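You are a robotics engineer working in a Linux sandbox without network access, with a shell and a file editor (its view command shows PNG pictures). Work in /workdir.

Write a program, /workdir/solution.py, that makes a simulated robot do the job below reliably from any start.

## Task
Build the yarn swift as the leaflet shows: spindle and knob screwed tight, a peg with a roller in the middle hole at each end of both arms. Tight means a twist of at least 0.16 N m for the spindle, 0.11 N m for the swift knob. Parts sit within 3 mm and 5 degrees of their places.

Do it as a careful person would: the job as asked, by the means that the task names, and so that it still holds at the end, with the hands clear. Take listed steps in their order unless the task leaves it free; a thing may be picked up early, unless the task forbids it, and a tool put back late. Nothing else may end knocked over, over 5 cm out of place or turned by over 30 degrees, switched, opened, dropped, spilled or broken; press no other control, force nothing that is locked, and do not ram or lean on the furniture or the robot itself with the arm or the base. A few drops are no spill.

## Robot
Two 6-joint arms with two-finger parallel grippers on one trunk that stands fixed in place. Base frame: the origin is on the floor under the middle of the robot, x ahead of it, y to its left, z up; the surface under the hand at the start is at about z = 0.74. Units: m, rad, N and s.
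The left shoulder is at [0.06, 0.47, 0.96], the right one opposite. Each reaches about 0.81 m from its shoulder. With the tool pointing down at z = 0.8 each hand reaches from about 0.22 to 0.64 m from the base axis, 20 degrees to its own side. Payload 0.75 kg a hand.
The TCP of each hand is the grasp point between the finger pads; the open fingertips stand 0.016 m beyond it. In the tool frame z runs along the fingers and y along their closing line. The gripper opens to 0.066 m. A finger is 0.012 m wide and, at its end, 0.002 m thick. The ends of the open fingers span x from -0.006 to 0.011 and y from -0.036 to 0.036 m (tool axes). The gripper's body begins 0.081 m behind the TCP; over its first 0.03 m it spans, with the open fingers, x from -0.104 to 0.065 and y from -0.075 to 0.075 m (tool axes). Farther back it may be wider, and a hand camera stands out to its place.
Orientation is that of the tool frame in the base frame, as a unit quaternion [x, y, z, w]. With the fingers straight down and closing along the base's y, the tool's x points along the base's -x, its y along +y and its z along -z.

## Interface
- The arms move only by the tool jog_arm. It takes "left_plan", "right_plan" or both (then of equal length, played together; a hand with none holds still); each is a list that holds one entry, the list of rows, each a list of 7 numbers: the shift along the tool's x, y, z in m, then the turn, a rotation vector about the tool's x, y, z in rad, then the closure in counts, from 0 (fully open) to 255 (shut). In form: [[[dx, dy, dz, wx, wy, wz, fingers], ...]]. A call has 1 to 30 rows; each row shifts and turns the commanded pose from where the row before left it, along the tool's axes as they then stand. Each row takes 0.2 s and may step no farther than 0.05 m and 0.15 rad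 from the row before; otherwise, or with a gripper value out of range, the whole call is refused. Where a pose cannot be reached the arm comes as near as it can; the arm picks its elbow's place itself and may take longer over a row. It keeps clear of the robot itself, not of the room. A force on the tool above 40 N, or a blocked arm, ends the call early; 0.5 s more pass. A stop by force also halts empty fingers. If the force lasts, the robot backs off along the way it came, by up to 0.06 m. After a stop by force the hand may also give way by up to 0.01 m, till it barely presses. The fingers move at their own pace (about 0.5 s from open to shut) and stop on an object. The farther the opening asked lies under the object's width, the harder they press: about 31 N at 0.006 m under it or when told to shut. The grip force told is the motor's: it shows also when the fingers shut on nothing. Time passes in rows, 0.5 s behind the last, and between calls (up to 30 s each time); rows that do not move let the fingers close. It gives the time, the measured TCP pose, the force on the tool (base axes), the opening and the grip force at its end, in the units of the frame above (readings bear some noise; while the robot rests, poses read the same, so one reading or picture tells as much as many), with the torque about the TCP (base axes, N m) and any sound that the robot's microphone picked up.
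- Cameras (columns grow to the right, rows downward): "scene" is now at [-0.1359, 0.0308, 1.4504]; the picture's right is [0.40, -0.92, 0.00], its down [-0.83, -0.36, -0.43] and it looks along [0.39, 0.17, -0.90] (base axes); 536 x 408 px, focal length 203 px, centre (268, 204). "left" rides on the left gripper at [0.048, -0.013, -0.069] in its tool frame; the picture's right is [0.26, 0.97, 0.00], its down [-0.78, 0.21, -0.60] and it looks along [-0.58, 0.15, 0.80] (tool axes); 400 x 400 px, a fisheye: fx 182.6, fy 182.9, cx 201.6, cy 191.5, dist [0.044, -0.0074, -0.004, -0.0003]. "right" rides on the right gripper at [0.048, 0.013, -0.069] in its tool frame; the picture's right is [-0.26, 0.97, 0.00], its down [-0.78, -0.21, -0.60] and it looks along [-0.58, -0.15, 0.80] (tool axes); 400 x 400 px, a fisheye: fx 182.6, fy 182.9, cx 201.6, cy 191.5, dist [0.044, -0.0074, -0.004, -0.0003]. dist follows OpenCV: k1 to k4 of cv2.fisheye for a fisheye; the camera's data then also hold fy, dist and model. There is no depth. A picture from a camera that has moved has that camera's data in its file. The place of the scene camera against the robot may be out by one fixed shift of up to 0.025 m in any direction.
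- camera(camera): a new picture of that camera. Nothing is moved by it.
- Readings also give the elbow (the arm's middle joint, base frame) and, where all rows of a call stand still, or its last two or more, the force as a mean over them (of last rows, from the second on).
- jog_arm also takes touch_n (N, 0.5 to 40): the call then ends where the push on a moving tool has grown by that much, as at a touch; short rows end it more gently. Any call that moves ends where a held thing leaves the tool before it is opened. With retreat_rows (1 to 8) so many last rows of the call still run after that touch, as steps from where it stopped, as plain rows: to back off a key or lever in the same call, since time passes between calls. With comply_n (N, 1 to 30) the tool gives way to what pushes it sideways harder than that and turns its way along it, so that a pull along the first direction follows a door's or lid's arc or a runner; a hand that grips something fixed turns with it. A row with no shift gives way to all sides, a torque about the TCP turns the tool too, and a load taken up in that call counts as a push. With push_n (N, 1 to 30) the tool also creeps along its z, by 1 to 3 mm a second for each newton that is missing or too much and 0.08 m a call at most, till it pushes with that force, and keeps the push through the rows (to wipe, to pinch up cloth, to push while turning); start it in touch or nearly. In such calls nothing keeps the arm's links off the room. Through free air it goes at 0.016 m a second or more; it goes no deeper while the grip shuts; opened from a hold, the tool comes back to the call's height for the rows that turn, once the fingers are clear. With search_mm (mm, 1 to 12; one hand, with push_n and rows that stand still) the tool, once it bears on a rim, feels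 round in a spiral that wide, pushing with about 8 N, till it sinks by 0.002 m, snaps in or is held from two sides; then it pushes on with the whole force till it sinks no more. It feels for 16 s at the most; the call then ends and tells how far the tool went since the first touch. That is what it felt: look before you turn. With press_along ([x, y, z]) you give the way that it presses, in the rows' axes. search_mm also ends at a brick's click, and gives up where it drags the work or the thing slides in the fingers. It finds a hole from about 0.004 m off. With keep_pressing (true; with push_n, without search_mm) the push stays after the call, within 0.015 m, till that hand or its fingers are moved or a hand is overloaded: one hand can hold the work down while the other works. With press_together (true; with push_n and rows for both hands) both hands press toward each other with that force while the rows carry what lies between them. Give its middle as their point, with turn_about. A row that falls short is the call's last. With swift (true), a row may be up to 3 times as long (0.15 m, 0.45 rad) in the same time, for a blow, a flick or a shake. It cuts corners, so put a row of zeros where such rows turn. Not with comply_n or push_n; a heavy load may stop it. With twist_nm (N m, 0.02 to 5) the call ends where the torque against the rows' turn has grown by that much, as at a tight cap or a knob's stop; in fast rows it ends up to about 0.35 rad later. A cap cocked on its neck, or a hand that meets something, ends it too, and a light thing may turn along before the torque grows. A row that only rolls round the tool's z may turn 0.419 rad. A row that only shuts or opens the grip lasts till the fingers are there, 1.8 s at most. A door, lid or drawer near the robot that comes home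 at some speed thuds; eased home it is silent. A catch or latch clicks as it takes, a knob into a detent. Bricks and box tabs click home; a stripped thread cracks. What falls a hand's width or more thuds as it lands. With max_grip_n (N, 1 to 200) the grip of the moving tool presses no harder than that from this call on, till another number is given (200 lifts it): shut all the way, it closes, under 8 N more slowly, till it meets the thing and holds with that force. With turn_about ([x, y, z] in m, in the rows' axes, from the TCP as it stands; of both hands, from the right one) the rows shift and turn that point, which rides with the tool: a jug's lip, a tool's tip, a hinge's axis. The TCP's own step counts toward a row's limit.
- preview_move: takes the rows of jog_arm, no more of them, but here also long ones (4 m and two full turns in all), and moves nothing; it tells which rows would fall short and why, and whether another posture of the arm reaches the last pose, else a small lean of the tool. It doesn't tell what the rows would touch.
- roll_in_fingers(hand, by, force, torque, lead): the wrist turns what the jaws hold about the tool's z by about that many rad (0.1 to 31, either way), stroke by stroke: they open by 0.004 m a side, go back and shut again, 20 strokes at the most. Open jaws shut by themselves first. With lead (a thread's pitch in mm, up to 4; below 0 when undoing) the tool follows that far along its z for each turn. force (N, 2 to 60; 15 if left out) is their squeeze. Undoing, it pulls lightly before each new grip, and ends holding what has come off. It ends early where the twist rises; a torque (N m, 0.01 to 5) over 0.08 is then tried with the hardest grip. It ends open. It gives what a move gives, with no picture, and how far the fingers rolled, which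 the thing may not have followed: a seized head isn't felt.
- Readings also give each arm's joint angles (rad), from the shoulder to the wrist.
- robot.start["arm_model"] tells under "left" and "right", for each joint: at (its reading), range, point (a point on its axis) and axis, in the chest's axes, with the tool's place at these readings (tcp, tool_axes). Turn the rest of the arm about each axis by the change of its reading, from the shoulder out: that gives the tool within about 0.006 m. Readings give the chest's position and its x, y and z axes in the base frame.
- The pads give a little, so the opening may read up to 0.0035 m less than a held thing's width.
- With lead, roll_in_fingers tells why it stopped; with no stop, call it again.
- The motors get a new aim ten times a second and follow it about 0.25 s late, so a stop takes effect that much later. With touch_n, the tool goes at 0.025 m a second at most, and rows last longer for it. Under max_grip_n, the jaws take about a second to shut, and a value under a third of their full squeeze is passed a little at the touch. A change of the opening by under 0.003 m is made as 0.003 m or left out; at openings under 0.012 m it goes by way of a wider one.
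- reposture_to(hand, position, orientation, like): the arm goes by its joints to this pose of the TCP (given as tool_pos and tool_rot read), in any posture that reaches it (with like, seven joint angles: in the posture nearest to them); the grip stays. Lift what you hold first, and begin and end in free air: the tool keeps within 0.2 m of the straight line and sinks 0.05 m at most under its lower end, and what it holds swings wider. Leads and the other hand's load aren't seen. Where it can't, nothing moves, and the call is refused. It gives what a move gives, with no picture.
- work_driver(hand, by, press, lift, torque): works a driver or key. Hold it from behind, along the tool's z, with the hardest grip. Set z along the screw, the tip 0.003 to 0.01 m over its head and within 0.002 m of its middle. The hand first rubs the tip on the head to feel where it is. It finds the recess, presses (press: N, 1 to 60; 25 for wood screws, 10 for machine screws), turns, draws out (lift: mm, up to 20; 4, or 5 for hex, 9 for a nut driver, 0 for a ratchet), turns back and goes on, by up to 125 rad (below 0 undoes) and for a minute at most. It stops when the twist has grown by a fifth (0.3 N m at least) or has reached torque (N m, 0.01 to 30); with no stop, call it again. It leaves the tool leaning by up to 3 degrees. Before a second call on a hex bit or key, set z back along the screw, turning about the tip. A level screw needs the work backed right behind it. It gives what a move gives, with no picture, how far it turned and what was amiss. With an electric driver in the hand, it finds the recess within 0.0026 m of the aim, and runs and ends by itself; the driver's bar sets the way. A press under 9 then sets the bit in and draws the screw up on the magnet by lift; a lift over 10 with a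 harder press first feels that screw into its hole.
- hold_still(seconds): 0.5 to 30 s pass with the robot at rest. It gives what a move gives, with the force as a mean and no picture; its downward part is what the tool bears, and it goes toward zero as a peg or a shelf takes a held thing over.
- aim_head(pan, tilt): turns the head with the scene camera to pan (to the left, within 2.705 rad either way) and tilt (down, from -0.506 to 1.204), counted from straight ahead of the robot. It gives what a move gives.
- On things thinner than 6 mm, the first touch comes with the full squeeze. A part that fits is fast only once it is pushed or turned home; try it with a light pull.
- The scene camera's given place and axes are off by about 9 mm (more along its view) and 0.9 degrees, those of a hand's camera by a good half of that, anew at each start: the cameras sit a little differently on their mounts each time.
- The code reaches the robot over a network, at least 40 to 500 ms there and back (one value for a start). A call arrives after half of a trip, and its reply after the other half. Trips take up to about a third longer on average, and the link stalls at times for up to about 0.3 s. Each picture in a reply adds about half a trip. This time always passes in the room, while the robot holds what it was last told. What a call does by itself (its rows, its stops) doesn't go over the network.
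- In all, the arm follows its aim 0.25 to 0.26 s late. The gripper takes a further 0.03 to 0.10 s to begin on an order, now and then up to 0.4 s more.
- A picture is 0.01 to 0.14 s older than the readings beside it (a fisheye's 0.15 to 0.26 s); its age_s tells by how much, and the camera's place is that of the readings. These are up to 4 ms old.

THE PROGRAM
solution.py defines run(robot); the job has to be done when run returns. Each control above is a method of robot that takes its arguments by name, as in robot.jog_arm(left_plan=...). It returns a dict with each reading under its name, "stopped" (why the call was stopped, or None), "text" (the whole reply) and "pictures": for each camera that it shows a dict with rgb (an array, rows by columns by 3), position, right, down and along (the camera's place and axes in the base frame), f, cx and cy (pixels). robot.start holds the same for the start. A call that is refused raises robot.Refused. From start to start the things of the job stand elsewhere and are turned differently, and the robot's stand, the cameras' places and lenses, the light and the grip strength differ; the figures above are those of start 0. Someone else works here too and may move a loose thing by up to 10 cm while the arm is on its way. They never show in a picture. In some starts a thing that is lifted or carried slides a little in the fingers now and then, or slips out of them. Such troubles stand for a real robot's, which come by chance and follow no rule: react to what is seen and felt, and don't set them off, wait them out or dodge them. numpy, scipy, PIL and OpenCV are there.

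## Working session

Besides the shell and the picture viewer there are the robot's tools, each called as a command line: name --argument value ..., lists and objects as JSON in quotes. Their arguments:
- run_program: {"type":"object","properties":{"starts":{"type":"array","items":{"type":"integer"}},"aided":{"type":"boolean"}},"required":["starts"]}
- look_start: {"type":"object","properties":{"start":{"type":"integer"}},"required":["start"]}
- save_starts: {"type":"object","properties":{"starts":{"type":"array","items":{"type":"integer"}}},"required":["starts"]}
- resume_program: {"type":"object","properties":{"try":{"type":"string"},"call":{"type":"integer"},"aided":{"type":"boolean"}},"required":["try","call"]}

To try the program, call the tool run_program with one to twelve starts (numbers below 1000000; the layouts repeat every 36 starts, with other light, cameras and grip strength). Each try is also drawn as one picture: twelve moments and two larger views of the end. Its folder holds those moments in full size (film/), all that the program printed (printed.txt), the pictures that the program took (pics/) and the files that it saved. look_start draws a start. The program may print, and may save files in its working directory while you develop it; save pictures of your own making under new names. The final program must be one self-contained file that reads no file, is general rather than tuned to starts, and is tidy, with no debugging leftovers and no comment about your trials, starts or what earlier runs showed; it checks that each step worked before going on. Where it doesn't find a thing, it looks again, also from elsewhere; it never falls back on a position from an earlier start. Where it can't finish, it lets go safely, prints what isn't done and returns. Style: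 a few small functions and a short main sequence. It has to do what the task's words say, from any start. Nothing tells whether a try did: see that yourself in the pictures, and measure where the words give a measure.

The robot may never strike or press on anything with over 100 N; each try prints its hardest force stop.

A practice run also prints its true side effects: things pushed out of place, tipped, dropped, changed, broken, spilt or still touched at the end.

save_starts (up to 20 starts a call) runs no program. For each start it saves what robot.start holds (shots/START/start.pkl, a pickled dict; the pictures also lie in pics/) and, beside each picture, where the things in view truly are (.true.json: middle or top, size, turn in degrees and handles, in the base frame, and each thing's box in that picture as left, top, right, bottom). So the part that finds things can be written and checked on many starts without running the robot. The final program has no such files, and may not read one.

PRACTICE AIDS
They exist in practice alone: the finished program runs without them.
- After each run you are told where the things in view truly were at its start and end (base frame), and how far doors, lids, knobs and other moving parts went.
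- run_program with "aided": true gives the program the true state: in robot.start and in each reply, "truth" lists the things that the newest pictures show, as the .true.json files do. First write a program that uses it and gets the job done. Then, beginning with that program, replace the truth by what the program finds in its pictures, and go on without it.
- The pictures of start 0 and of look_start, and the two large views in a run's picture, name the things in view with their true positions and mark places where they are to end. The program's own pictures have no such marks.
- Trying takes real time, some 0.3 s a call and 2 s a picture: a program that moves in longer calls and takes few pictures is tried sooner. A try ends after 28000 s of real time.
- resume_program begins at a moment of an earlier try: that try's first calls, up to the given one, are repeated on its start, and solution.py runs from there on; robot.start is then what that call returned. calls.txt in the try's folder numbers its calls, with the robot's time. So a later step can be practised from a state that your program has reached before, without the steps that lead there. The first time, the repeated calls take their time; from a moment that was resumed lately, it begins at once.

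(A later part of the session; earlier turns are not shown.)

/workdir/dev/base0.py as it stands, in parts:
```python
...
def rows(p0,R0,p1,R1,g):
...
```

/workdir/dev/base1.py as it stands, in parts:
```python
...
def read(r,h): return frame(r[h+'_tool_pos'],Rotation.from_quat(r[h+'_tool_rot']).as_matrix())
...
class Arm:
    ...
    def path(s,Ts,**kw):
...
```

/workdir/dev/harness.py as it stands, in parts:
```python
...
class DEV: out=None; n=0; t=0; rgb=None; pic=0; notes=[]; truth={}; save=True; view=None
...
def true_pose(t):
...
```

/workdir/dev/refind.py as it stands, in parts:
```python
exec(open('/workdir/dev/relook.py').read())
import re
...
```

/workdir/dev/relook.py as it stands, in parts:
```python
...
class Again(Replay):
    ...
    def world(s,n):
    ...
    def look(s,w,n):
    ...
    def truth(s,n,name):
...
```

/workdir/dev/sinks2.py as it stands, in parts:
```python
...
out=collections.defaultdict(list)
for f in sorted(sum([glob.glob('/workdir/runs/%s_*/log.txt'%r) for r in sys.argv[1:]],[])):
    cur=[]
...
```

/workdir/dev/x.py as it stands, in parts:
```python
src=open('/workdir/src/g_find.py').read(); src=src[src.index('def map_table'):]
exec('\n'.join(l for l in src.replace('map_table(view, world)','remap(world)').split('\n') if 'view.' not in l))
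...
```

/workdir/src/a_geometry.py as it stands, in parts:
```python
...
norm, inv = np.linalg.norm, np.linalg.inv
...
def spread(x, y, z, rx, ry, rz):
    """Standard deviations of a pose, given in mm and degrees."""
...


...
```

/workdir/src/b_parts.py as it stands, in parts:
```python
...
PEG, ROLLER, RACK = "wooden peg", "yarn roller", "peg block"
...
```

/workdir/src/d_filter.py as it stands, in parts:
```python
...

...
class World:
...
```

```bash
cd /workdir && cat > /tmp/t9.py <<'E'
exec(open('/workdir/dev/relook.py').read())
import re
DEV.save=False; rows=[]
src=open('/workdir/src/g_find.py').read()
for d in sorted(glob.glob('/workdir/runs/06[0124]_*'))[int(sys.argv[1])::2]:
    A=Again(os.path.basename(d)); L=open(d+'/log.txt').read()
    end=int(re.search(r'\[(\d+) \d+\] CHECKPOINT after survey',L).group(1))
    wf=A.world(end)
    for n in [n for n in range(24,end) if A.log[n][0]=='camera']:
        t=A.truth(n,SPINDLE)
        if not t or t[0]['tilt']<45: continue
        T=true_pose(t[0]); c=np.array(t[0]['centre'])
        w=A.world(n-1); arm=w.arms[A.log[n][1]['camera']=='right']
        if norm(arm.pose[:2,3]-c[:2])>.33: continue
        sp=w.all(SPINDLE)[0]; sp.known=False; sp.missing=True
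        arm,_=A.look(w,n); view=arm.view
        if any(p.missing for p in w.parts if p is not sp):
            for p in sorted(w.parts,key=lambda p:p.kind!=RACK):
                if p.missing and p.kind in (ROLLER,RACK,PEG): spot(view,p,.7)
        others=[o for o in w.known(but=[sp]) if not o.missing]; clear=unexplained(view,others); mem=w.memory()
        for dark in (False,True):
            sp.handled=dark; poses=sightings(view,sp,clear,.25); sc=DEV.scores; sp.handled=False
            for s,pose in zip(sc,poses):
                sp.put(None,pose,spread(4,4,4,4,4,8)); sp.tie_to(view.camera); w.fit(view,[sp],.5)
                if sp.found>.5 and sp.shown>10:
                    e=outline(view,[sp],others); shiny=(e['weight']*e['sure']*~e['crease'])@e['shiny'] if len(e) else 0
                    rows.append((d[-13:],n,dark,s,sp.shown,sp.found,distinctness(view,sp,others),shiny,norm(sp.centre[:2]-c[:2])<.03 and sp.pose[:3,2]@T[:3,2]>.8))
                w.recall(mem)
pickle.dump(rows,open('/tmp/sp%s.pkl'%sys.argv[1],'wb'))
E
(timeout 400 python3 /tmp/t9.py 0 & timeout 400 python3 /tmp/t9.py 1; wait); cat > /tmp/t10.py <<'E'
import pickle,collections
R=sum([pickle.load(open('/tmp/sp%d.pkl'%i,'rb')) for i in (0,1)],[])
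runs=sorted({r[0] for r in R}); print(len(runs))
for dark in (False,True):
  for need in (.7,.62,.55):
    for smin in (15,20):
      for best in (0,1):
        acc={}
        for d,n,dk,s,shown,found,dist,shiny,ok in R:
            if dk==dark and s>need-.3 and found>need and dist>need and shown>smin and ((d,n) not in acc or best and found>acc[d,n][1]+.05): acc[d,n]=(ok,found)
        good=collections.Counter(d for (d,n),v in acc.items() if v[0])
        print(dark,need,smin,best,'right',sum(good.values()),'wrong',sum(not v[0] for v in acc.values()),'runs with 0/1 views',sum(good[d]==0 for d in runs),sum(good[d]==1 for d in runs))
for r in R:
    if not r[-1] and r[5]>.62 and r[6]>.62 and r[4]>15: print([round(float(x),2) if not isinstance(x,str) else x for x in r])
E
python3 /tmp/t10.py
```

```text
35
False 0.7 15 0 right 39 wrong 60 runs with 0/1 views 19 4
False 0.7 15 1 right 39 wrong 60 runs with 0/1 views 19 4
False 0.7 20 0 right 37 wrong 59 runs with 0/1 views 20 3
False 0.7 20 1 right 37 wrong 59 runs with 0/1 views 20 3
False 0.62 15 0 right 52 wrong 91 runs with 0/1 views 19 2
False 0.62 15 1 right 53 wrong 90 runs with 0/1 views 18 3
False 0.62 20 0 right 48 wrong 87 runs with 0/1 views 19 3
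False 0.62 20 1 right 49 wrong 86 runs with 0/1 views 18 4
False 0.55 15 0 right 57 wrong 102 runs with 0/1 views 19 1
False 0.55 15 1 right 58 wrong 101 runs with 0/1 views 18 2
False 0.55 20 0 right 50 wrong 100 runs with 0/1 views 19 3
False 0.55 20 1 right 52 wrong 98 runs with 0/1 views 18 3
True 0.7 15 0 right 61 wrong 83 runs with 0/1 views 19 1
True 0.7 15 1 right 62 wrong 82 runs with 0/1 views 19 1
True 0.7 20 0 right 56 wrong 80 runs with 0/1 views 19 2
True 0.7 20 1 right 57 wrong 79 runs with 0/1 views 19 2
True 0.62 15 0 right 64 wrong 107 runs with 0/1 views 19 1
True 0.62 15 1 right 67 wrong 104 runs with 0/1 views 18 2
True 0.62 20 0 right 57 wrong 100 runs with 0/1 views 19 2
True 0.62 20 1 right 60 wrong 97 runs with 0/1 views 18 3
True 0.55 15 0 right 65 wrong 123 runs with 0/1 views 19 1
True 0.55 15 1 right 68 wrong 120 runs with 0/1 views 18 2
True 0.55 20 0 right 58 wrong 113 runs with 0/1 views 19 2
True 0.55 20 1 right 61 wrong 110 runs with 0/1 views 18 3
['060_start3601', 29.0, 0.0, 0.43, 30.09, 0.63, 0.81, 0.0, 0.0]
['060_start3601', 29.0, 1.0, 0.6, 29.35, 0.67, 0.82, 0.0, 0.0]
['060_start3601', 29.0, 1.0, 0.58, 28.37, 0.67, 0.71, 0.0, 0.0]
['060_start3601', 31.0, 0.0, 0.39, 22.57, 0.66, 0.7, 0.0, 0.0]
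['060_start3601', 31.0, 1.0, 0.54, 22.05, 0.7, 0.7, 0.0, 0.0]
['060_start3601', 33.0, 0.0, 0.39, 23.48, 0.66, 0.67, 0.0, 0.0]
['060_start3601', 33.0, 1.0, 0.44, 22.87, 0.83, 0.78, 0.0, 0.0]
['060_start3601', 33.0, 1.0, 0.43, 21.91, 0.69, 0.65, 0.0, 0.0]
['060_start3601', 36.0, 0.0, 0.44, 23.55, 0.73, 0.74, 0.0, 0.0]
['060_start3601', 36.0, 1.0, 0.47, 23.58, 0.73, 0.74, 0.0, 0.0]
['060_start3601', 42.0, 0.0, 0.43, 31.02, 0.84, 0.93, 0.0, 0.0]
['060_start3601', 42.0, 0.0, 0.41, 31.6, 0.93, 0.98, 0.0, 0.0]
['060_start3601', 42.0, 0.0, 0.38, 33.69, 0.8, 0.87, 0.0, 0.0]
['060_start3601', 42.0, 1.0, 0.61, 32.02, 0.91, 0.93, 0.0, 0.0]
['060_start3601', 42.0, 1.0, 0.59, 31.15, 0.95, 0.96, 0.0, 0.0]
['060_start3601', 42.0, 1.0, 0.54, 34.61, 0.82, 0.87, 0.0, 0.0]
['060_start3601', 44.0, 0.0, 0.27, 26.18, 0.81, 0.87, 0.0, 0.0]
['060_start3601', 44.0, 1.0, 0.51, 25.14, 0.81, 0.87, 0.0, 0.0]
['060_start3601', 44.0, 1.0, 0.48, 25.79, 0.96, 0.93, 0.0, 0.0]
['060_start3601', 44.0, 1.0, 0.47, 22.97, 1.0, 0.78, 0.0, 0.0]
['060_start3613', 42.0, 0.0, 0.36, 31.04, 1.0, 0.84, 0.0, 0.0]
['060_start3613', 42.0, 0.0, 0.29, 31.3, 1.0, 0.92, 0.0, 0.0]
['060_start3613', 42.0, 0.0, 0.27, 29.72, 0.85, 0.72, 0.0, 0.0]
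['060_start3613', 42.0, 1.0, 0.65, 30.87, 1.0, 0.84, 0.0, 0.0]
['060_start3613', 42.0, 1.0, 0.54, 31.29, 1.0, 0.91, 0.0, 0.0]
['060_start3613', 42.0, 1.0, 0.45, 26.04, 0.87, 0.63, 0.0, 0.0]
['060_start3613', 44.0, 0.0, 0.43, 26.59, 1.0, 0.92, 0.0, 0.0]
['060_start3613', 44.0, 0.0, 0.37, 25.89, 0.93, 0.82, 0.0, 0.0]
['060_start3613', 44.0, 0.0, 0.34, 28.31, 0.76, 0.62, 0.0, 0.0]
['060_start3613', 44.0, 1.0, 0.7, 26.28, 1.0, 0.92, 0.0, 0.0]
['060_start3613', 44.0, 1.0, 0.54, 25.93, 0.93, 0.82, 0.0, 0.0]
['060_start3613', 44.0, 1.0, 0.5, 27.29, 0.98, 0.91, 0.0, 0.0]
['060_start3619', 31.0, 0.0, 0.34, 20.92, 0.65, 0.69, 0.0, 0.0]
['060_start3619', 31.0, 0.0, 0.32, 16.7, 0.78, 0.76, 0.0, 0.0]
['060_start3619', 31.0, 1.0, 0.4, 17.77, 0.69, 0.76, 0.0, 0.0]
['060_start3619', 33.0, 1.0, 0.34, 17.13, 0.76, 0.71, 0.0, 0.0]
['060_start3619', 36.0, 1.0, 0.51, 19.77, 0.86, 0.88, 0.0, 0.0]
['060_start3619', 36.0, 1.0, 0.45, 16.97, 0.68, 0.65, 0.0, 0.0]
['060_start3619', 40.0, 1.0, 0.47, 24.41, 0.82, 0.93, 0.0, 0.0]
['060_start3619', 40.0, 1.0, 0.44, 22.42, 0.71, 0.72, 0.0, 0.0]
['060_start3619', 40.0, 1.0, 0.42, 22.26, 0.8, 0.78, 0.0, 0.0]
['060_start3619', 42.0, 0.0, 0.44, 33.38, 0.68, 0.81, 0.0, 0.0]
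['060_start3619', 42.0, 0.0, 0.4, 29.69, 0.83, 0.9, 0.0, 0.0]
['060_start3619', 42.0, 0.0, 0.32, 37.89, 0.81, 0.8, 0.0, 0.0]
['060_start3619', 42.0, 1.0, 0.53, 29.2, 0.71, 0.79, 0.0, 0.0]
['060_start3619', 42.0, 1.0, 0.49, 27.91, 0.84, 0.9, 0.0, 0.0]
['060_start3619', 42.0, 1.0, 0.39, 37.89, 0.74, 0.8, 0.0, 0.0]
['060_start3619', 44.0, 0.0, 0.31, 28.56, 0.96, 0.85, 0.0, 0.0]
['060_start3619', 44.0, 1.0, 0.49, 28.25, 0.96, 0.85, 0.0, 0.0]
['060_start3619', 44.0, 1.0, 0.43, 28.75, 0.93, 0.91, 0.0, 0.0]
['060_start3619', 44.0, 1.0, 0.41, 25.87, 0.84, 0.72, 0.0, 0.0]
['060_start3619', 46.0, 0.0, 0.33, 30.06, 0.91, 0.83, 0.0, 0.0]
['060_start3619', 46.0, 1.0, 0.52, 29.79, 0.89, 0.8, 0.0, 0.0]
['060_start3619', 46.0, 1.0, 0.43, 25.45, 0.84, 0.69, 0.0, 0.0]
['060_start3619', 46.0, 1.0, 0.42, 31.36, 0.85, 0.87, 0.0, 0.0]
['060_start3619', 48.0, 0.0, 0.44, 37.29, 0.85, 0.87, 0.0, 0.0]
['060_start3619', 48.0, 0.0, 0.39, 33.12, 0.73, 0.93, 0.0, 0.0]
['060_start3619', 48.0, 1.0, 0.52, 37.22, 0.82, 0.87, 0.0, 0.0]
['060_start3619', 48.0, 1.0, 0.47, 32.7, 0.73, 0.93, 0.0, 0.0]
['060_start3619', 48.0, 1.0, 0.36, 36.92, 0.65, 0.88, 0.0, 0.0]
['060_start3625', 31.0, 0.0, 0.51, 28.42, 0.98, 0.97, 0.0, 0.0]
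['060_start3625', 31.0, 1.0, 0.65, 28.42, 0.98, 0.97, 0.0, 0.0]
['060_start3625', 33.0, 0.0, 0.65, 23.93, 0.97, 0.93, 0.0, 0.0]
['060_start3625', 33.0, 0.0, 0.43, 20.24, 0.95, 0.98, 0.0, 0.0]
['060_start3625', 33.0, 1.0, 0.77, 23.96, 0.96, 0.96, 0.0, 0.0]
['060_start3625', 33.0, 1.0, 0.56, 20.08, 0.95, 0.96, 0.0, 0.0]
['061_start2083', 33.0, 0.0, 0.52, 18.14, 0.72, 0.69, 0.0, 0.0]
['061_start2083', 33.0, 0.0, 0.47, 20.05, 0.81, 0.7, 0.0, 0.0]
['061_start2083', 33.0, 0.0, 0.41, 22.79, 0.92, 0.7, 0.0, 0.0]
['061_start2083', 33.0, 1.0, 0.56, 19.19, 0.72, 0.69, 0.0, 0.0]
['061_start2083', 33.0, 1.0, 0.51, 21.78, 0.87, 0.7, 0.0, 0.0]
['061_start2083', 33.0, 1.0, 0.45, 21.77, 0.94, 0.72, 0.0, 0.0]
['061_start4038', 31.0, 0.0, 0.3, 24.25, 0.81, 0.63, 0.0, 0.0]
['061_start4038', 33.0, 0.0, 0.31, 24.79, 0.77, 0.68, 0.0, 0.0]
['061_start4038', 33.0, 1.0, 0.47, 23.44, 0.71, 0.63, 0.0, 0.0]
['061_start4049', 36.0, 0.0, 0.37, 24.93, 0.91, 0.71, 0.0, 0.0]
['061_start4049', 36.0, 1.0, 0.52, 24.42, 0.94, 0.72, 0.0, 0.0]
['061_start4049', 44.0, 0.0, 0.37, 29.84, 0.99, 0.64, 0.0, 0.0]
['061_start4056', 36.0, 0.0, 0.42, 23.27, 0.77, 0.76, 0.0, 0.0]
['061_start4056', 36.0, 1.0, 0.53, 24.46, 0.68, 0.77, 0.0, 0.0]
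['061_start4056', 36.0, 1.0, 0.44, 25.69, 0.7, 0.65, 0.0, 0.0]
['061_start4056', 42.0, 0.0, 0.46, 32.54, 0.69, 0.86, 0.0, 0.0]
['061_start4056', 42.0, 0.0, 0.44, 32.25, 0.67, 0.83, 0.0, 0.0]
['061_start4056', 42.0, 1.0, 0.53, 32.4, 0.68, 0.86, 0.0, 0.0]
['061_start4056', 42.0, 1.0, 0.52, 32.4, 0.69, 0.81, 0.0, 0.0]
['061_start4056', 44.0, 0.0, 0.38, 35.01, 0.68, 0.85, 0.0, 0.0]
['061_start4056', 44.0, 1.0, 0.57, 24.71, 0.71, 0.97, 0.0, 0.0]
['061_start4056', 44.0, 1.0, 0.52, 34.96, 0.68, 0.85, 0.0, 0.0]
['061_start4056', 46.0, 0.0, 0.4, 29.46, 0.63, 0.87, 0.0, 0.0]
['061_start4056', 46.0, 1.0, 0.55, 30.04, 0.62, 0.85, 0.0, 0.0]
['061_start4056', 48.0, 0.0, 0.45, 38.42, 0.84, 0.87, 0.0, 0.0]
['061_start4056', 48.0, 0.0, 0.45, 39.76, 0.71, 0.85, 0.0, 0.0]
['061_start4056', 48.0, 1.0, 0.54, 39.18, 0.66, 0.85, 0.0, 0.0]
['061_start4056', 48.0, 1.0, 0.53, 39.49, 0.83, 0.87, 0.0, 0.0]
['062_start4106', 29.0, 0.0, 0.73, 29.88, 0.83, 0.95, 0.0, 0.0]
['062_start4106', 29.0, 1.0, 0.76, 28.96, 0.76, 0.95, 0.0, 0.0]
['062_start4106', 29.0, 1.0, 0.55, 25.6, 0.78, 0.85, 0.0, 0.0]
['062_start4106', 31.0, 0.0, 0.53, 25.33, 0.86, 0.94, 0.0, 0.0]
['062_start4106', 31.0, 0.0, 0.42, 24.76, 0.96, 0.8, 0.0, 0.0]
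['062_start4106', 31.0, 1.0, 0.76, 25.52, 0.89, 0.9, 0.0, 0.0]
['062_start4106', 31.0, 1.0, 0.63, 24.63, 0.86, 0.84, 0.0, 0.0]
['062_start4106', 31.0, 1.0, 0.49, 27.67, 0.76, 0.71, 0.0, 0.0]
['062_start4106', 33.0, 0.0, 0.51, 24.88, 1.0, 0.98, 0.0, 0.0]
['062_start4106', 33.0, 0.0, 0.4, 20.43, 0.67, 0.67, 0.0, 0.0]
['062_start4106', 33.0, 0.0, 0.36, 24.66, 0.98, 0.81, 0.0, 0.0]
['062_start4106', 33.0, 1.0, 0.75, 24.52, 1.0, 0.98, 0.0, 0.0]
['062_start4106', 33.0, 1.0, 0.53, 22.68, 0.77, 0.67, 0.0, 0.0]
['062_start4106', 33.0, 1.0, 0.53, 24.08, 0.97, 0.81, 0.0, 0.0]
['062_start4106', 36.0, 1.0, 0.46, 29.44, 0.8, 0.63, 0.0, 0.0]
['062_start4106', 42.0, 0.0, 0.34, 27.7, 0.71, 0.64, 0.0, 0.0]
['062_start4106', 42.0, 0.0, 0.33, 31.82, 0.7, 0.82, 0.0, 0.0]
['062_start4106', 42.0, 1.0, 0.4, 30.97, 0.77, 0.82, 0.0, 0.0]
['062_start4106', 42.0, 1.0, 0.39, 26.77, 0.74, 0.64, 0.0, 0.0]
['062_start4106', 44.0, 0.0, 0.49, 20.27, 0.76, 0.73, 0.0, 0.0]
['062_start4106', 44.0, 0.0, 0.48, 23.9, 0.85, 0.87, 0.0, 0.0]
['062_start4106', 44.0, 1.0, 0.7, 23.9, 0.81, 0.87, 0.0, 0.0]
['062_start4106', 44.0, 1.0, 0.66, 20.13, 0.75, 0.74, 0.0, 0.0]
['062_start4106', 44.0, 1.0, 0.51, 21.73, 0.73, 0.65, 0.0, 0.0]
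['062_start4109', 42.0, 0.0, 0.41, 22.72, 0.88, 0.85, 0.0, 0.0]
['062_start4109', 42.0, 1.0, 0.49, 21.7, 0.8, 0.81, 0.0, 0.0]
['062_start4118', 29.0, 0.0, 0.79, 24.83, 0.74, 0.98, 0.0, 0.0]
['062_start4118', 29.0, 0.0, 0.61, 24.19, 0.63, 0.79, 0.0, 0.0]
['062_start4118', 29.0, 0.0, 0.49, 26.03, 0.68, 0.86, 0.0, 0.0]
['062_start4118', 29.0, 1.0, 0.83, 24.94, 0.78, 0.98, 0.0, 0.0]
['062_start4118', 29.0, 1.0, 0.52, 25.41, 0.7, 0.89, 0.0, 0.0]
['062_start4118', 33.0, 0.0, 0.25, 15.44, 0.65, 0.63, 0.0, 0.0]
['062_start4118', 33.0, 1.0, 0.28, 15.44, 0.65, 0.63, 0.0, 0.0]
['062_start4118', 33.0, 1.0, 0.27, 15.28, 0.87, 0.64, 0.0, 0.0]
['062_start4118', 42.0, 0.0, 0.42, 30.78, 0.98, 0.89, 0.0, 0.0]
['062_start4118', 42.0, 0.0, 0.35, 31.27, 0.9, 0.67, 0.0, 0.0]
['062_start4118', 42.0, 0.0, 0.35, 30.61, 0.99, 0.74, 0.0, 0.0]
['062_start4118', 42.0, 1.0, 0.69, 31.67, 0.98, 0.89, 0.0, 0.0]
['062_start4118', 42.0, 1.0, 0.52, 31.02, 1.0, 0.75, 0.0, 0.0]
['062_start4118', 42.0, 1.0, 0.52, 29.4, 0.95, 0.67, 0.0, 0.0]
['064_start1008', 31.0, 0.0, 0.35, 29.56, 0.96, 0.64, 0.0, 0.0]
['064_start1008', 31.0, 1.0, 0.49, 28.79, 0.96, 0.64, 0.0, 0.0]
['064_start1008', 33.0, 0.0, 0.53, 32.78, 0.75, 0.71, 0.0, 0.0]
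['064_start1008', 33.0, 0.0, 0.5, 33.1, 0.66, 0.65, 0.0, 0.0]
['064_start1008', 33.0, 0.0, 0.45, 30.31, 0.79, 0.78, 0.0, 0.0]
['064_start1008', 33.0, 1.0, 0.57, 33.49, 0.76, 0.71, 0.0, 0.0]
['064_start1008', 33.0, 1.0, 0.55, 32.78, 0.63, 0.64, 0.0, 0.0]
['064_start1008', 33.0, 1.0, 0.49, 30.45, 0.77, 0.8, 0.0, 0.0]
['064_start1008', 59.0, 0.0, 0.28, 26.96, 0.95, 0.65, 0.0, 0.0]
['064_start1008', 59.0, 1.0, 0.46, 28.78, 0.95, 0.66, 0.0, 0.0]
['064_start1010', 29.0, 0.0, 0.71, 28.64, 0.85, 0.94, 0.0, 0.0]
['064_start1010', 29.0, 0.0, 0.49, 27.5, 0.8, 0.85, 0.0, 0.0]
['064_start1010', 29.0, 1.0, 0.81, 28.68, 0.87, 0.94, 0.0, 0.0]
['064_start1010', 29.0, 1.0, 0.59, 26.67, 0.79, 0.86, 0.0, 0.0]
['064_start1010', 29.0, 1.0, 0.52, 29.46, 0.75, 0.72, 0.0, 0.0]
['064_start1010', 31.0, 0.0, 0.62, 23.74, 0.97, 0.9, 0.0, 0.0]
['064_start1010', 31.0, 0.0, 0.47, 25.17, 0.92, 0.8, 0.0, 0.0]
['064_start1010', 31.0, 0.0, 0.42, 24.59, 0.78, 0.73, 0.0, 0.0]
['064_start1010', 31.0, 1.0, 0.76, 24.91, 0.97, 0.9, 0.0, 0.0]
['064_start1010', 31.0, 1.0, 0.59, 24.87, 0.87, 0.77, 0.0, 0.0]
['064_start1010', 31.0, 1.0, 0.5, 27.08, 0.78, 0.71, 0.0, 0.0]
['064_start1010', 33.0, 0.0, 0.55, 20.39, 0.99, 0.93, 0.0, 0.0]
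['064_start1010', 33.0, 0.0, 0.45, 18.25, 0.9, 0.73, 0.0, 0.0]
['064_start1010', 33.0, 0.0, 0.44, 22.27, 0.94, 0.74, 0.0, 0.0]
['064_start1010', 33.0, 1.0, 0.69, 19.95, 0.93, 0.93, 0.0, 0.0]
['064_start1010', 33.0, 1.0, 0.54, 22.78, 0.94, 0.75, 0.0, 0.0]
['064_start1010', 33.0, 1.0, 0.48, 18.25, 0.9, 0.73, 0.0, 0.0]
['064_start1010', 36.0, 0.0, 0.52, 29.03, 0.78, 0.74, 0.0, 0.0]
['064_start1010', 36.0, 0.0, 0.49, 29.31, 0.65, 0.73, 0.0, 0.0]
['064_start1010', 36.0, 1.0, 0.54, 29.0, 0.78, 0.74, 0.0, 0.0]
['064_start1010', 36.0, 1.0, 0.52, 30.1, 0.62, 0.69, 0.0, 0.0]
['064_start1010', 36.0, 1.0, 0.5, 29.29, 0.69, 0.73, 0.0, 0.0]
['064_start1010', 42.0, 0.0, 0.3, 25.91, 0.97, 0.76, 0.0, 0.0]
['064_start1010', 42.0, 1.0, 0.36, 25.88, 0.98, 0.76, 0.0, 0.0]
['064_start1010', 44.0, 0.0, 0.45, 20.27, 0.76, 0.74, 0.0, 0.0]
['064_start1010', 44.0, 0.0, 0.44, 19.19, 0.87, 0.95, 0.0, 0.0]
['064_start1010', 44.0, 0.0, 0.35, 23.85, 0.7, 0.64, 0.0, 0.0]
['064_start1010', 44.0, 1.0, 0.63, 20.57, 0.92, 0.96, 0.0, 0.0]
['064_start1010', 44.0, 1.0, 0.57, 20.13, 0.81, 0.82, 0.0, 0.0]
['064_start1010', 44.0, 1.0, 0.43, 19.18, 0.96, 0.82, 0.0, 0.0]
['064_start1012', 31.0, 0.0, 0.51, 30.89, 0.66, 0.66, 0.0, 0.0]
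['064_start1012', 31.0, 0.0, 0.46, 32.73, 0.66, 0.7, 0.0, 0.0]
['064_start1012', 31.0, 1.0, 0.55, 27.78, 1.0, 0.9, 0.0, 0.0]
['064_start1012', 31.0, 1.0, 0.51, 30.07, 0.68, 0.66, 0.0, 0.0]
['064_start1012', 31.0, 1.0, 0.51, 28.2, 1.0, 0.9, 0.0, 0.0]
['064_start1012', 42.0, 0.0, 0.67, 25.28, 0.89, 0.96, 0.0, 0.0]
['064_start1012', 42.0, 0.0, 0.6, 26.39, 0.69, 0.73, 0.0, 0.0]
['064_start1012', 42.0, 1.0, 0.78, 25.28, 0.89, 0.96, 0.0, 0.0]
['064_start1012', 42.0, 1.0, 0.67, 26.42, 0.74, 0.71, 0.0, 0.0]
['064_start1014', 33.0, 0.0, 0.45, 35.78, 0.62, 0.7, 0.0, 0.0]
['064_start1014', 44.0, 0.0, 0.51, 31.62, 0.85, 0.7, 0.0, 0.0]
['064_start1014', 44.0, 1.0, 0.57, 30.75, 0.87, 0.71, 0.0, 0.0]
['064_start1014', 46.0, 0.0, 0.49, 32.29, 0.79, 0.64, 0.0, 0.0]
['064_start1014', 46.0, 1.0, 0.54, 32.14, 0.78, 0.64, 0.0, 0.0]
['064_start1014', 48.0, 0.0, 0.39, 27.76, 0.62, 0.8, 0.0, 0.0]
['064_start1014', 48.0, 1.0, 0.42, 27.81, 0.62, 0.8, 0.0, 0.0]
['064_start1014', 54.0, 0.0, 0.26, 21.03, 0.78, 0.77, 0.0, 0.0]
['064_start1014', 54.0, 1.0, 0.42, 20.87, 0.68, 0.78, 0.0, 0.0]
['064_start1014', 59.0, 0.0, 0.26, 26.5, 0.62, 0.65, 0.0, 0.0]
['064_start1014', 82.0, 0.0, 0.37, 17.37, 0.74, 0.79, 0.0, 0.0]
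['064_start1014', 82.0, 1.0, 0.44, 17.69, 0.75, 0.79, 0.0, 0.0]
['064_start5023', 31.0, 1.0, 0.42, 19.98, 0.64, 0.68, 0.0, 0.0]
['064_start5023', 33.0, 0.0, 0.49, 30.34, 0.68, 0.72, 0.0, 0.0]
['064_start5023', 33.0, 1.0, 0.54, 30.63, 0.64, 0.72, 0.0, 0.0]
['064_start5023', 36.0, 0.0, 0.39, 17.44, 0.97, 0.88, 0.0, 0.0]
['064_start5023', 36.0, 1.0, 0.51, 17.4, 0.93, 0.88, 0.0, 0.0]
['064_start5023', 36.0, 1.0, 0.44, 22.02, 0.89, 0.79, 0.0, 0.0]
['064_start5023', 40.0, 0.0, 0.4, 23.36, 0.95, 0.67, 0.0, 0.0]
['064_start5023', 40.0, 0.0, 0.37, 23.48, 0.94, 0.9, 0.0, 0.0]
['064_start5023', 40.0, 0.0, 0.33, 21.69, 0.84, 0.76, 0.0, 0.0]
['064_start5023', 40.0, 1.0, 0.55, 25.99, 0.98, 0.91, 0.0, 0.0]
['064_start5023', 40.0, 1.0, 0.51, 23.45, 0.96, 0.66, 0.0, 0.0]
['064_start5023', 40.0, 1.0, 0.47, 21.6, 0.9, 0.69, 0.0, 0.0]
['064_start5023', 42.0, 0.0, 0.49, 33.42, 0.75, 0.8, 0.0, 0.0]
['064_start5023', 42.0, 0.0, 0.45, 31.98, 0.83, 0.89, 0.0, 0.0]
['064_start5023', 42.0, 0.0, 0.32, 39.5, 0.82, 0.72, 0.0, 0.0]
['064_start5023', 42.0, 1.0, 0.57, 30.58, 0.8, 0.79, 0.0, 0.0]
['064_start5023', 42.0, 1.0, 0.52, 31.82, 0.83, 0.89, 0.0, 0.0]
['064_start5023', 42.0, 1.0, 0.36, 40.64, 0.8, 0.72, 0.0, 0.0]
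['064_start5023', 44.0, 0.0, 0.38, 29.54, 0.98, 0.88, 0.0, 0.0]
< truncated lines 241-294 >
...0.0, 0.0]
['060_start3634', 48.0, 1.0, 0.41, 23.04, 0.68, 0.76, 0.0, 0.0]
['060_start3634', 48.0, 1.0, 0.41, 23.91, 0.69, 0.67, 0.0, 0.0]
['060_start3634', 50.0, 1.0, 0.39, 25.49, 0.76, 0.68, 0.0, 0.0]
['060_start3634', 80.0, 1.0, 0.56, 34.73, 0.7, 0.81, 0.0, 0.0]
['060_start3634', 82.0, 0.0, 0.4, 34.77, 0.92, 0.98, 0.0, 0.0]
['060_start3634', 82.0, 0.0, 0.34, 32.27, 0.93, 0.93, 0.0, 0.0]
['060_start3634', 82.0, 0.0, 0.33, 30.84, 0.74, 0.75, 0.0, 0.0]
['060_start3634', 82.0, 1.0, 0.66, 35.38, 0.95, 0.97, 0.0, 0.0]
['060_start3634', 82.0, 1.0, 0.55, 32.24, 0.9, 0.89, 0.0, 0.0]
['060_start3634', 82.0, 1.0, 0.51, 30.71, 0.71, 0.75, 0.0, 0.0]
['061_start4034', 29.0, 0.0, 0.75, 28.63, 0.88, 0.97, 0.0, 0.0]
['061_start4034', 29.0, 0.0, 0.55, 28.64, 0.89, 0.89, 0.0, 0.0]
['061_start4034', 29.0, 1.0, 0.83, 28.63, 0.88, 0.97, 0.0, 0.0]
['061_start4034', 29.0, 1.0, 0.64, 28.55, 0.87, 0.91, 0.0, 0.0]
['061_start4034', 29.0, 1.0, 0.54, 28.11, 0.68, 0.81, 0.0, 0.0]
['061_start4034', 31.0, 0.0, 0.63, 24.58, 0.97, 0.97, 0.0, 0.0]
['061_start4034', 31.0, 0.0, 0.53, 25.8, 0.96, 0.89, 0.0, 0.0]
['061_start4034', 31.0, 1.0, 0.76, 25.71, 0.95, 0.95, 0.0, 0.0]
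['061_start4034', 31.0, 1.0, 0.64, 25.9, 0.95, 0.91, 0.0, 0.0]
['061_start4034', 31.0, 1.0, 0.48, 26.38, 0.77, 0.74, 0.0, 0.0]
['061_start4034', 33.0, 0.0, 0.57, 25.87, 0.99, 0.92, 0.0, 0.0]
['061_start4034', 33.0, 0.0, 0.48, 24.47, 0.94, 0.81, 0.0, 0.0]
['061_start4034', 33.0, 0.0, 0.4, 27.45, 0.95, 0.73, 0.0, 0.0]
['061_start4034', 33.0, 1.0, 0.75, 28.06, 0.99, 0.92, 0.0, 0.0]
['061_start4034', 33.0, 1.0, 0.59, 24.36, 0.94, 0.81, 0.0, 0.0]
['061_start4034', 33.0, 1.0, 0.5, 26.46, 0.9, 0.74, 0.0, 0.0]
['061_start4034', 42.0, 1.0, 0.29, 19.23, 0.95, 0.74, 0.0, 0.0]
['061_start4034', 44.0, 0.0, 0.53, 23.52, 0.97, 0.89, 0.0, 0.0]
['061_start4034', 44.0, 0.0, 0.52, 20.27, 0.92, 0.85, 0.0, 0.0]
['061_start4034', 44.0, 1.0, 0.67, 25.18, 0.84, 0.91, 0.0, 0.0]
['061_start4034', 44.0, 1.0, 0.6, 21.17, 0.86, 0.83, 0.0, 0.0]
['061_start4040', 27.0, 0.0, 0.38, 18.81, 0.97, 0.64, 0.0, 0.0]
['061_start4040', 27.0, 1.0, 0.49, 20.3, 0.93, 0.65, 0.0, 0.0]
['061_start4040', 27.0, 1.0, 0.46, 20.35, 0.87, 0.67, 0.0, 0.0]
['061_start4040', 29.0, 0.0, 0.6, 35.3, 0.9, 0.93, 0.0, 0.0]
['061_start4040', 29.0, 0.0, 0.44, 34.44, 0.98, 0.97, 0.0, 0.0]
['061_start4040', 29.0, 0.0, 0.36, 36.38, 0.76, 0.68, 0.0, 0.0]
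['061_start4040', 29.0, 1.0, 0.64, 35.43, 0.98, 0.93, 0.0, 0.0]
['061_start4040', 29.0, 1.0, 0.48, 34.44, 0.98, 0.97, 0.0, 0.0]
['061_start4040', 29.0, 1.0, 0.39, 35.14, 0.76, 0.68, 0.0, 0.0]
['061_start4040', 31.0, 0.0, 0.67, 31.01, 0.85, 0.97, 0.0, 0.0]
['061_start4040', 31.0, 0.0, 0.42, 30.18, 0.92, 0.9, 0.0, 0.0]
['061_start4040', 31.0, 0.0, 0.37, 23.4, 0.8, 0.65, 0.0, 0.0]
['061_start4040', 31.0, 1.0, 0.73, 24.73, 0.93, 0.94, 0.0, 0.0]
['061_start4040', 31.0, 1.0, 0.47, 31.29, 0.97, 0.91, 0.0, 0.0]
['061_start4040', 31.0, 1.0, 0.4, 24.21, 0.76, 0.65, 0.0, 0.0]
['061_start4040', 33.0, 0.0, 0.74, 21.04, 0.99, 0.97, 0.0, 0.0]
['061_start4040', 33.0, 0.0, 0.52, 23.47, 0.88, 0.79, 0.0, 0.0]
['061_start4040', 33.0, 0.0, 0.47, 24.8, 0.84, 0.71, 0.0, 0.0]
['061_start4040', 33.0, 1.0, 0.8, 20.71, 0.99, 0.97, 0.0, 0.0]
['061_start4040', 33.0, 1.0, 0.57, 22.72, 0.88, 0.78, 0.0, 0.0]
['061_start4040', 33.0, 1.0, 0.52, 24.22, 0.76, 0.72, 0.0, 0.0]
['061_start4040', 48.0, 0.0, 0.63, 27.2, 0.96, 0.92, 0.0, 0.0]
['061_start4040', 48.0, 0.0, 0.54, 28.3, 0.93, 0.87, 0.0, 0.0]
['061_start4040', 48.0, 0.0, 0.5, 27.17, 0.94, 0.72, 0.0, 0.0]
['061_start4040', 48.0, 1.0, 0.75, 26.59, 0.97, 0.93, 0.0, 0.0]
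['061_start4040', 48.0, 1.0, 0.65, 29.45, 0.94, 0.84, 0.0, 0.0]
['061_start4040', 48.0, 1.0, 0.59, 26.16, 0.9, 0.68, 0.0, 0.0]
['061_start4047', 31.0, 0.0, 0.38, 17.99, 0.71, 0.69, 0.0, 0.0]
['061_start4047', 31.0, 1.0, 0.44, 18.89, 0.71, 0.68, 0.0, 0.0]
['061_start4047', 36.0, 0.0, 0.64, 24.32, 0.67, 0.91, 0.0, 0.0]
['061_start4047', 36.0, 1.0, 0.75, 23.91, 0.63, 0.91, 0.0, 0.0]
['061_start4047', 36.0, 1.0, 0.5, 24.27, 0.8, 0.77, 0.0, 0.0]
['061_start4047', 40.0, 0.0, 0.77, 20.38, 0.84, 0.9, 0.0, 0.0]
['061_start4047', 40.0, 0.0, 0.6, 23.49, 0.86, 0.73, 0.0, 0.0]
['061_start4047', 40.0, 0.0, 0.54, 20.43, 0.87, 0.93, 0.0, 0.0]
['061_start4047', 40.0, 1.0, 0.79, 20.39, 0.84, 0.9, 0.0, 0.0]
['061_start4047', 40.0, 1.0, 0.61, 22.34, 0.85, 0.73, 0.0, 0.0]
['061_start4047', 40.0, 1.0, 0.58, 19.18, 0.84, 0.92, 0.0, 0.0]
['061_start4047', 44.0, 0.0, 0.64, 29.23, 0.65, 0.85, 0.0, 0.0]
['061_start4047', 44.0, 0.0, 0.56, 27.02, 0.74, 0.96, 0.0, 0.0]
['061_start4047', 44.0, 1.0, 0.67, 29.11, 0.65, 0.84, 0.0, 0.0]
['061_start4047', 44.0, 1.0, 0.6, 26.42, 0.77, 0.95, 0.0, 0.0]
['061_start4047', 44.0, 1.0, 0.46, 35.01, 0.7, 0.7, 0.0, 0.0]
['061_start4047', 46.0, 0.0, 0.55, 33.36, 0.75, 0.9, 0.0, 0.0]
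['061_start4047', 46.0, 0.0, 0.55, 29.94, 0.78, 0.97, 0.0, 0.0]
['061_start4047', 46.0, 1.0, 0.61, 34.25, 0.89, 0.89, 0.0, 0.0]
['061_start4047', 46.0, 1.0, 0.6, 31.7, 0.72, 0.96, 0.0, 0.0]
['061_start4047', 46.0, 1.0, 0.45, 35.61, 0.62, 0.67, 0.0, 0.0]
['061_start4047', 48.0, 0.0, 0.38, 37.29, 0.7, 0.7, 0.0, 0.0]
['061_start4047', 48.0, 0.0, 0.34, 35.61, 0.68, 0.7, 0.0, 0.0]
['061_start4047', 48.0, 1.0, 0.42, 37.42, 0.65, 0.71, 0.0, 0.0]
['061_start4047', 48.0, 1.0, 0.38, 36.34, 0.71, 0.7, 0.0, 0.0]
['061_start4047', 50.0, 0.0, 0.75, 23.66, 0.81, 0.88, 0.0, 0.0]
['061_start4047', 50.0, 0.0, 0.53, 22.91, 0.88, 0.98, 0.0, 0.0]
['061_start4047', 50.0, 0.0, 0.51, 23.99, 0.82, 0.71, 0.0, 0.0]
['061_start4047', 50.0, 1.0, 0.79, 22.23, 0.82, 0.83, 0.0, 0.0]
['061_start4047', 50.0, 1.0, 0.62, 23.47, 0.88, 0.98, 0.0, 0.0]
['061_start4047', 50.0, 1.0, 0.54, 23.84, 0.76, 0.73, 0.0, 0.0]
['061_start4061', 29.0, 0.0, 0.51, 32.6, 0.82, 0.85, 0.0, 0.0]
['061_start4061', 29.0, 1.0, 0.78, 32.26, 0.77, 0.96, 0.0, 0.0]
['061_start4061', 29.0, 1.0, 0.56, 32.41, 0.81, 0.9, 0.0, 0.0]
['061_start4061', 31.0, 0.0, 0.59, 24.83, 0.76, 0.8, 0.0, 0.0]
['061_start4061', 31.0, 0.0, 0.41, 25.67, 0.64, 0.68, 0.0, 0.0]
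['061_start4061', 31.0, 1.0, 0.65, 24.74, 0.78, 0.85, 0.0, 0.0]
['061_start4061', 31.0, 1.0, 0.47, 26.68, 0.71, 0.65, 0.0, 0.0]
['061_start4061', 33.0, 0.0, 0.66, 26.24, 0.96, 0.92, 0.0, 0.0]
['061_start4061', 33.0, 0.0, 0.56, 27.1, 0.87, 0.97, 0.0, 0.0]
['061_start4061', 33.0, 1.0, 0.71, 26.05, 0.98, 0.92, 0.0, 0.0]
['061_start4061', 33.0, 1.0, 0.68, 26.94, 0.89, 0.96, 0.0, 0.0]
['061_start4061', 44.0, 0.0, 0.34, 26.21, 0.96, 0.8, 0.0, 0.0]
['061_start4061', 44.0, 0.0, 0.32, 25.48, 0.92, 0.63, 0.0, 0.0]
['061_start4061', 44.0, 1.0, 0.53, 26.61, 0.92, 0.78, 0.0, 0.0]
['061_start4061', 44.0, 1.0, 0.47, 26.34, 0.88, 0.65, 0.0, 0.0]
['062_start4105', 29.0, 0.0, 0.45, 29.18, 0.69, 0.82, 0.0, 0.0]
['062_start4105', 29.0, 0.0, 0.45, 28.52, 0.83, 0.69, 0.0, 0.0]
['062_start4105', 29.0, 0.0, 0.4, 28.02, 0.72, 0.72, 0.0, 0.0]
['062_start4105', 29.0, 1.0, 0.6, 30.17, 0.75, 0.82, 0.0, 0.0]
['062_start4105', 29.0, 1.0, 0.59, 29.49, 0.83, 0.71, 0.0, 0.0]
['062_start4105', 29.0, 1.0, 0.53, 30.24, 0.72, 0.72, 0.0, 0.0]
['062_start4105', 31.0, 0.0, 0.43, 24.22, 0.71, 0.94, 0.0, 0.0]
['062_start4105', 31.0, 0.0, 0.4, 20.57, 0.86, 0.9, 0.0, 0.0]
['062_start4105', 31.0, 1.0, 0.54, 25.07, 0.77, 0.95, 0.0, 0.0]
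['062_start4105', 31.0, 1.0, 0.51, 20.67, 0.87, 0.91, 0.0, 0.0]
['062_start4105', 33.0, 0.0, 0.38, 25.74, 0.93, 0.88, 0.0, 0.0]
['062_start4105', 33.0, 1.0, 0.45, 22.19, 0.89, 0.88, 0.0, 0.0]
['062_start4105', 33.0, 1.0, 0.43, 19.78, 0.82, 0.87, 0.0, 0.0]
['062_start4105', 36.0, 0.0, 0.49, 27.98, 0.7, 0.63, 0.0, 0.0]
['062_start4105', 36.0, 0.0, 0.48, 21.43, 0.74, 0.73, 0.0, 0.0]
['062_start4105', 36.0, 1.0, 0.49, 27.99, 0.7, 0.63, 0.0, 0.0]
['062_start4105', 36.0, 1.0, 0.48, 23.79, 0.71, 0.73, 0.0, 0.0]
['062_start4105', 42.0, 0.0, 0.53, 30.5, 0.86, 0.92, 0.0, 0.0]
['062_start4105', 42.0, 0.0, 0.51, 31.05, 0.84, 0.98, 0.0, 0.0]
['062_start4105', 42.0, 0.0, 0.47, 33.94, 0.86, 0.91, 0.0, 0.0]
['062_start4105', 42.0, 1.0, 0.63, 31.38, 0.88, 0.92, 0.0, 0.0]
['062_start4105', 42.0, 1.0, 0.63, 32.85, 0.93, 0.97, 0.0, 0.0]
['062_start4105', 42.0, 1.0, 0.56, 33.38, 0.83, 0.9, 0.0, 0.0]
['062_start4105', 44.0, 0.0, 0.5, 26.04, 0.95, 0.98, 0.0, 0.0]
['062_start4105', 44.0, 0.0, 0.47, 26.46, 0.92, 0.86, 0.0, 0.0]
['062_start4105', 44.0, 0.0, 0.45, 25.85, 0.91, 0.92, 0.0, 0.0]
['062_start4105', 44.0, 1.0, 0.59, 24.89, 0.95, 0.98, 0.0, 0.0]
['062_start4105', 44.0, 1.0, 0.56, 27.84, 0.72, 0.87, 0.0, 0.0]
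['062_start4105', 44.0, 1.0, 0.56, 25.54, 0.94, 0.91, 0.0, 0.0]
['062_start4107', 33.0, 0.0, 0.56, 34.35, 0.62, 0.71, 0.0, 0.0]
['062_start4107', 33.0, 0.0, 0.54, 33.08, 0.74, 0.64, 0.0, 0.0]
['062_start4107', 33.0, 0.0, 0.46, 32.46, 0.72, 0.69, 0.0, 0.0]
['062_start4107', 33.0, 1.0, 0.59, 34.09, 0.66, 0.7, 0.0, 0.0]
['062_start4107', 33.0, 1.0, 0.57, 34.42, 0.67, 0.64, 0.0, 0.0]
['062_start4107', 33.0, 1.0, 0.48, 31.69, 0.7, 0.69, 0.0, 0.0]
['062_start4107', 36.0, 1.0, 0.44, 30.8, 0.84, 0.66, 0.0, 0.0]
['062_start4107', 44.0, 0.0, 0.29, 29.05, 0.9, 0.64, 0.0, 0.0]
['062_start4107', 44.0, 1.0, 0.45, 28.33, 0.96, 0.63, 0.0, 0.0]
['062_start4107', 50.0, 0.0, 0.37, 21.66, 0.88, 0.66, 0.0, 0.0]
['062_start4107', 50.0, 1.0, 0.57, 21.73, 1.0, 0.65, 0.0, 0.0]
['062_start4116', 33.0, 0.0, 0.5, 27.62, 0.71, 0.68, 0.0, 0.0]
['062_start4116', 33.0, 0.0, 0.46, 28.63, 0.67, 0.71, 0.0, 0.0]
['062_start4116', 33.0, 0.0, 0.42, 20.25, 0.7, 0.71, 0.0, 0.0]
['062_start4116', 33.0, 1.0, 0.56, 30.02, 0.66, 0.69, 0.0, 0.0]
['062_start4116', 33.0, 1.0, 0.51, 28.56, 0.69, 0.69, 0.0, 0.0]
['062_start4116', 36.0, 1.0, 0.29, 25.08, 0.76, 0.77, 0.0, 0.0]
['062_start4116', 61.0, 0.0, 0.28, 28.0, 0.78, 0.65, 0.0, 0.0]
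['062_start4116', 61.0, 1.0, 0.43, 28.32, 0.73, 0.64, 0.0, 0.0]
['062_start4116', 77.0, 0.0, 0.28, 34.23, 0.87, 0.64, 0.0, 0.0]
['062_start4120', 29.0, 0.0, 0.53, 31.44, 0.94, 0.9, 0.0, 0.0]
['062_start4120', 29.0, 0.0, 0.51, 29.92, 0.96, 0.85, 0.0, 0.0]
['062_start4120', 29.0, 0.0, 0.4, 28.19, 0.91, 0.63, 0.0, 0.0]
['062_start4120', 29.0, 1.0, 0.67, 31.45, 0.94, 0.9, 0.0, 0.0]
['062_start4120', 29.0, 1.0, 0.65, 29.42, 0.96, 0.82, 0.0, 0.0]
['062_start4120', 29.0, 1.0, 0.48, 29.34, 0.95, 0.62, 0.0, 0.0]
['062_start4120', 42.0, 0.0, 0.78, 27.2, 0.96, 0.9, 0.0, 0.0]
['062_start4120', 42.0, 0.0, 0.63, 25.93, 0.94, 0.95, 0.0, 0.0]
['062_start4120', 42.0, 0.0, 0.54, 30.92, 0.9, 0.68, 0.0, 0.0]
['062_start4120', 42.0, 1.0, 0.84, 27.19, 0.96, 0.9, 0.0, 0.0]
['062_start4120', 42.0, 1.0, 0.7, 25.42, 0.94, 0.96, 0.0, 0.0]
['062_start4120', 42.0, 1.0, 0.6, 30.19, 0.85, 0.66, 0.0, 0.0]
['062_start4120', 44.0, 0.0, 0.52, 21.26, 0.8, 0.74, 0.0, 0.0]
['062_start4120', 44.0, 0.0, 0.48, 19.48, 0.87, 0.79, 0.0, 0.0]
['062_start4120', 44.0, 1.0, 0.54, 21.91, 0.85, 0.76, 0.0, 0.0]
['062_start4120', 44.0, 1.0, 0.49, 17.58, 0.77, 0.79, 0.0, 0.0]
['062_start4124', 36.0, 1.0, 0.51, 23.67, 0.69, 0.72, 0.0, 0.0]
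['062_start4124', 40.0, 0.0, 0.58, 20.55, 0.67, 0.8, 0.0, 0.0]
['062_start4124', 40.0, 0.0, 0.52, 17.49, 0.8, 0.81, 0.0, 0.0]
['062_start4124', 40.0, 0.0, 0.46, 18.46, 0.7, 0.81, 0.0, 0.0]
['062_start4124', 40.0, 1.0, 0.61, 19.31, 0.66, 0.8, 0.0, 0.0]
['062_start4124', 40.0, 1.0, 0.54, 18.39, 0.87, 0.76, 0.0, 0.0]
['062_start4124', 40.0, 1.0, 0.5, 18.54, 0.76, 0.83, 0.0, 0.0]
['062_start4124', 42.0, 0.0, 0.52, 37.24, 0.86, 0.96, 0.0, 0.0]
['062_start4124', 42.0, 0.0, 0.5, 35.57, 0.68, 0.95, 0.0, 0.0]
['062_start4124', 42.0, 1.0, 0.53, 35.57, 0.72, 0.95, 0.0, 0.0]
['062_start4124', 42.0, 1.0, 0.53, 37.24, 0.82, 0.96, 0.0, 0.0]
['062_start4124', 44.0, 0.0, 0.46, 21.86, 0.74, 0.91, 0.0, 0.0]
['062_start4124', 44.0, 1.0, 0.51, 31.52, 0.85, 0.96, 0.0, 0.0]
['062_start4124', 44.0, 1.0, 0.46, 30.37, 0.85, 0.94, 0.0, 0.0]
['064_start1009', 29.0, 0.0, 0.44, 32.91, 0.85, 0.69, 0.0, 0.0]
['064_start1009', 29.0, 1.0, 0.54, 33.1, 0.85, 0.69, 0.0, 0.0]
['064_start1009', 31.0, 0.0, 0.35, 26.13, 0.66, 0.77, 0.0, 0.0]
['064_start1009', 31.0, 1.0, 0.58, 26.13, 0.66, 0.77, 0.0, 0.0]
['064_start1009', 31.0, 1.0, 0.54, 22.63, 0.66, 0.7, 0.0, 0.0]
['064_start1009', 36.0, 1.0, 0.5, 23.93, 0.71, 0.71, 0.0, 0.0]
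['064_start1009', 42.0, 0.0, 0.46, 30.14, 0.81, 0.79, 0.0, 0.0]
['064_start1009', 42.0, 0.0, 0.42, 28.48, 0.79, 0.72, 0.0, 0.0]
['064_start1009', 42.0, 0.0, 0.4, 27.57, 0.83, 0.7, 0.0, 0.0]
['064_start1009', 42.0, 1.0, 0.66, 30.01, 0.87, 0.79, 0.0, 0.0]
['064_start1009', 42.0, 1.0, 0.61, 30.22, 0.8, 0.72, 0.0, 0.0]
['064_start1009', 42.0, 1.0, 0.61, 27.38, 0.76, 0.71, 0.0, 0.0]
['064_start1009', 44.0, 1.0, 0.46, 24.33, 0.84, 0.84, 0.0, 0.0]
['064_start1009', 44.0, 1.0, 0.45, 25.37, 0.89, 0.92, 0.0, 0.0]
['064_start1009', 44.0, 1.0, 0.44, 25.74, 0.82, 0.94, 0.0, 0.0]
['064_start1009', 46.0, 1.0, 0.48, 27.9, 0.98, 0.95, 0.0, 0.0]
['064_start1009', 46.0, 1.0, 0.46, 27.14, 0.73, 0.91, 0.0, 0.0]
['064_start1009', 46.0, 1.0, 0.44, 27.23, 0.85, 0.93, 0.0, 0.0]
['064_start1009', 48.0, 0.0, 0.46, 29.56, 0.84, 0.95, 0.0, 0.0]
['064_start1009', 48.0, 0.0, 0.43, 31.93, 0.71, 0.86, 0.0, 0.0]
['064_start1009', 48.0, 1.0, 0.63, 30.03, 0.84, 0.95, 0.0, 0.0]
['064_start1009', 48.0, 1.0, 0.58, 34.16, 0.78, 0.86, 0.0, 0.0]
['064_start1009', 48.0, 1.0, 0.57, 29.69, 0.68, 0.88, 0.0, 0.0]
['064_start1011', 33.0, 0.0, 0.52, 34.06, 0.63, 0.7, 0.0, 0.0]
['064_start1011', 33.0, 0.0, 0.52, 31.84, 0.76, 0.64, 0.0, 0.0]
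['064_start1011', 33.0, 0.0, 0.42, 31.71, 0.76, 0.68, 0.0, 0.0]
['064_start1011', 33.0, 1.0, 0.58, 34.26, 0.64, 0.7, 0.0, 0.0]
['064_start1011', 33.0, 1.0, 0.57, 34.92, 0.65, 0.63, 0.0, 0.0]
['064_start1011', 33.0, 1.0, 0.47, 33.89, 0.71, 0.69, 0.0, 0.0]
['064_start1011', 38.0, 1.0, 0.28, 16.57, 0.92, 0.8, 0.0, 0.0]
['064_start1011', 44.0, 0.0, 0.37, 28.49, 0.79, 0.63, 0.0, 0.0]
['064_start1011', 44.0, 1.0, 0.48, 27.6, 0.83, 0.63, 0.0, 0.0]
['064_start1013', 32.0, 0.0, 0.45, 20.85, 0.63, 0.63, 0.0, 0.0]
['064_start1013', 32.0, 1.0, 0.44, 19.15, 0.81, 0.71, 0.0, 0.0]
['064_start1013', 43.0, 0.0, 0.36, 18.79, 0.81, 0.82, 0.0, 0.0]
['064_start1013', 43.0, 1.0, 0.46, 19.22, 0.9, 0.82, 0.0, 0.0]
['064_start5032', 31.0, 0.0, 0.55, 26.67, 0.93, 0.83, 0.0, 0.0]
['064_start5032', 31.0, 0.0, 0.48, 23.42, 0.79, 0.89, 0.0, 0.0]
['064_start5032', 31.0, 0.0, 0.45, 26.67, 0.84, 0.65, 0.0, 0.0]
['064_start5032', 31.0, 1.0, 0.64, 26.9, 0.92, 0.76, 0.0, 0.0]
['064_start5032', 31.0, 1.0, 0.57, 25.99, 0.9, 0.9, 0.0, 0.0]
['064_start5032', 31.0, 1.0, 0.51, 26.74, 0.76, 0.66, 0.0, 0.0]
['064_start5032', 33.0, 0.0, 0.59, 24.14, 0.81, 0.97, 0.0, 0.0]
['064_start5032', 33.0, 0.0, 0.41, 27.88, 0.83, 0.77, 0.0, 0.0]
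['064_start5032', 33.0, 1.0, 0.72, 24.94, 0.8, 0.97, 0.0, 0.0]
['064_start5032', 33.0, 1.0, 0.52, 27.9, 0.85, 0.77, 0.0, 0.0]
['064_start5032', 36.0, 0.0, 0.38, 26.23, 0.78, 0.74, 0.0, 0.0]
['064_start5032', 36.0, 1.0, 0.47, 28.89, 0.85, 0.66, 0.0, 0.0]
['064_start5032', 38.0, 0.0, 0.53, 27.65, 0.74, 0.64, 0.0, 0.0]
['064_start5032', 38.0, 0.0, 0.52, 29.97, 0.78, 0.72, 0.0, 0.0]
['064_start5032', 38.0, 1.0, 0.53, 27.62, 0.76, 0.64, 0.0, 0.0]
['064_start5032', 38.0, 1.0, 0.52, 28.67, 0.82, 0.72, 0.0, 0.0]
```

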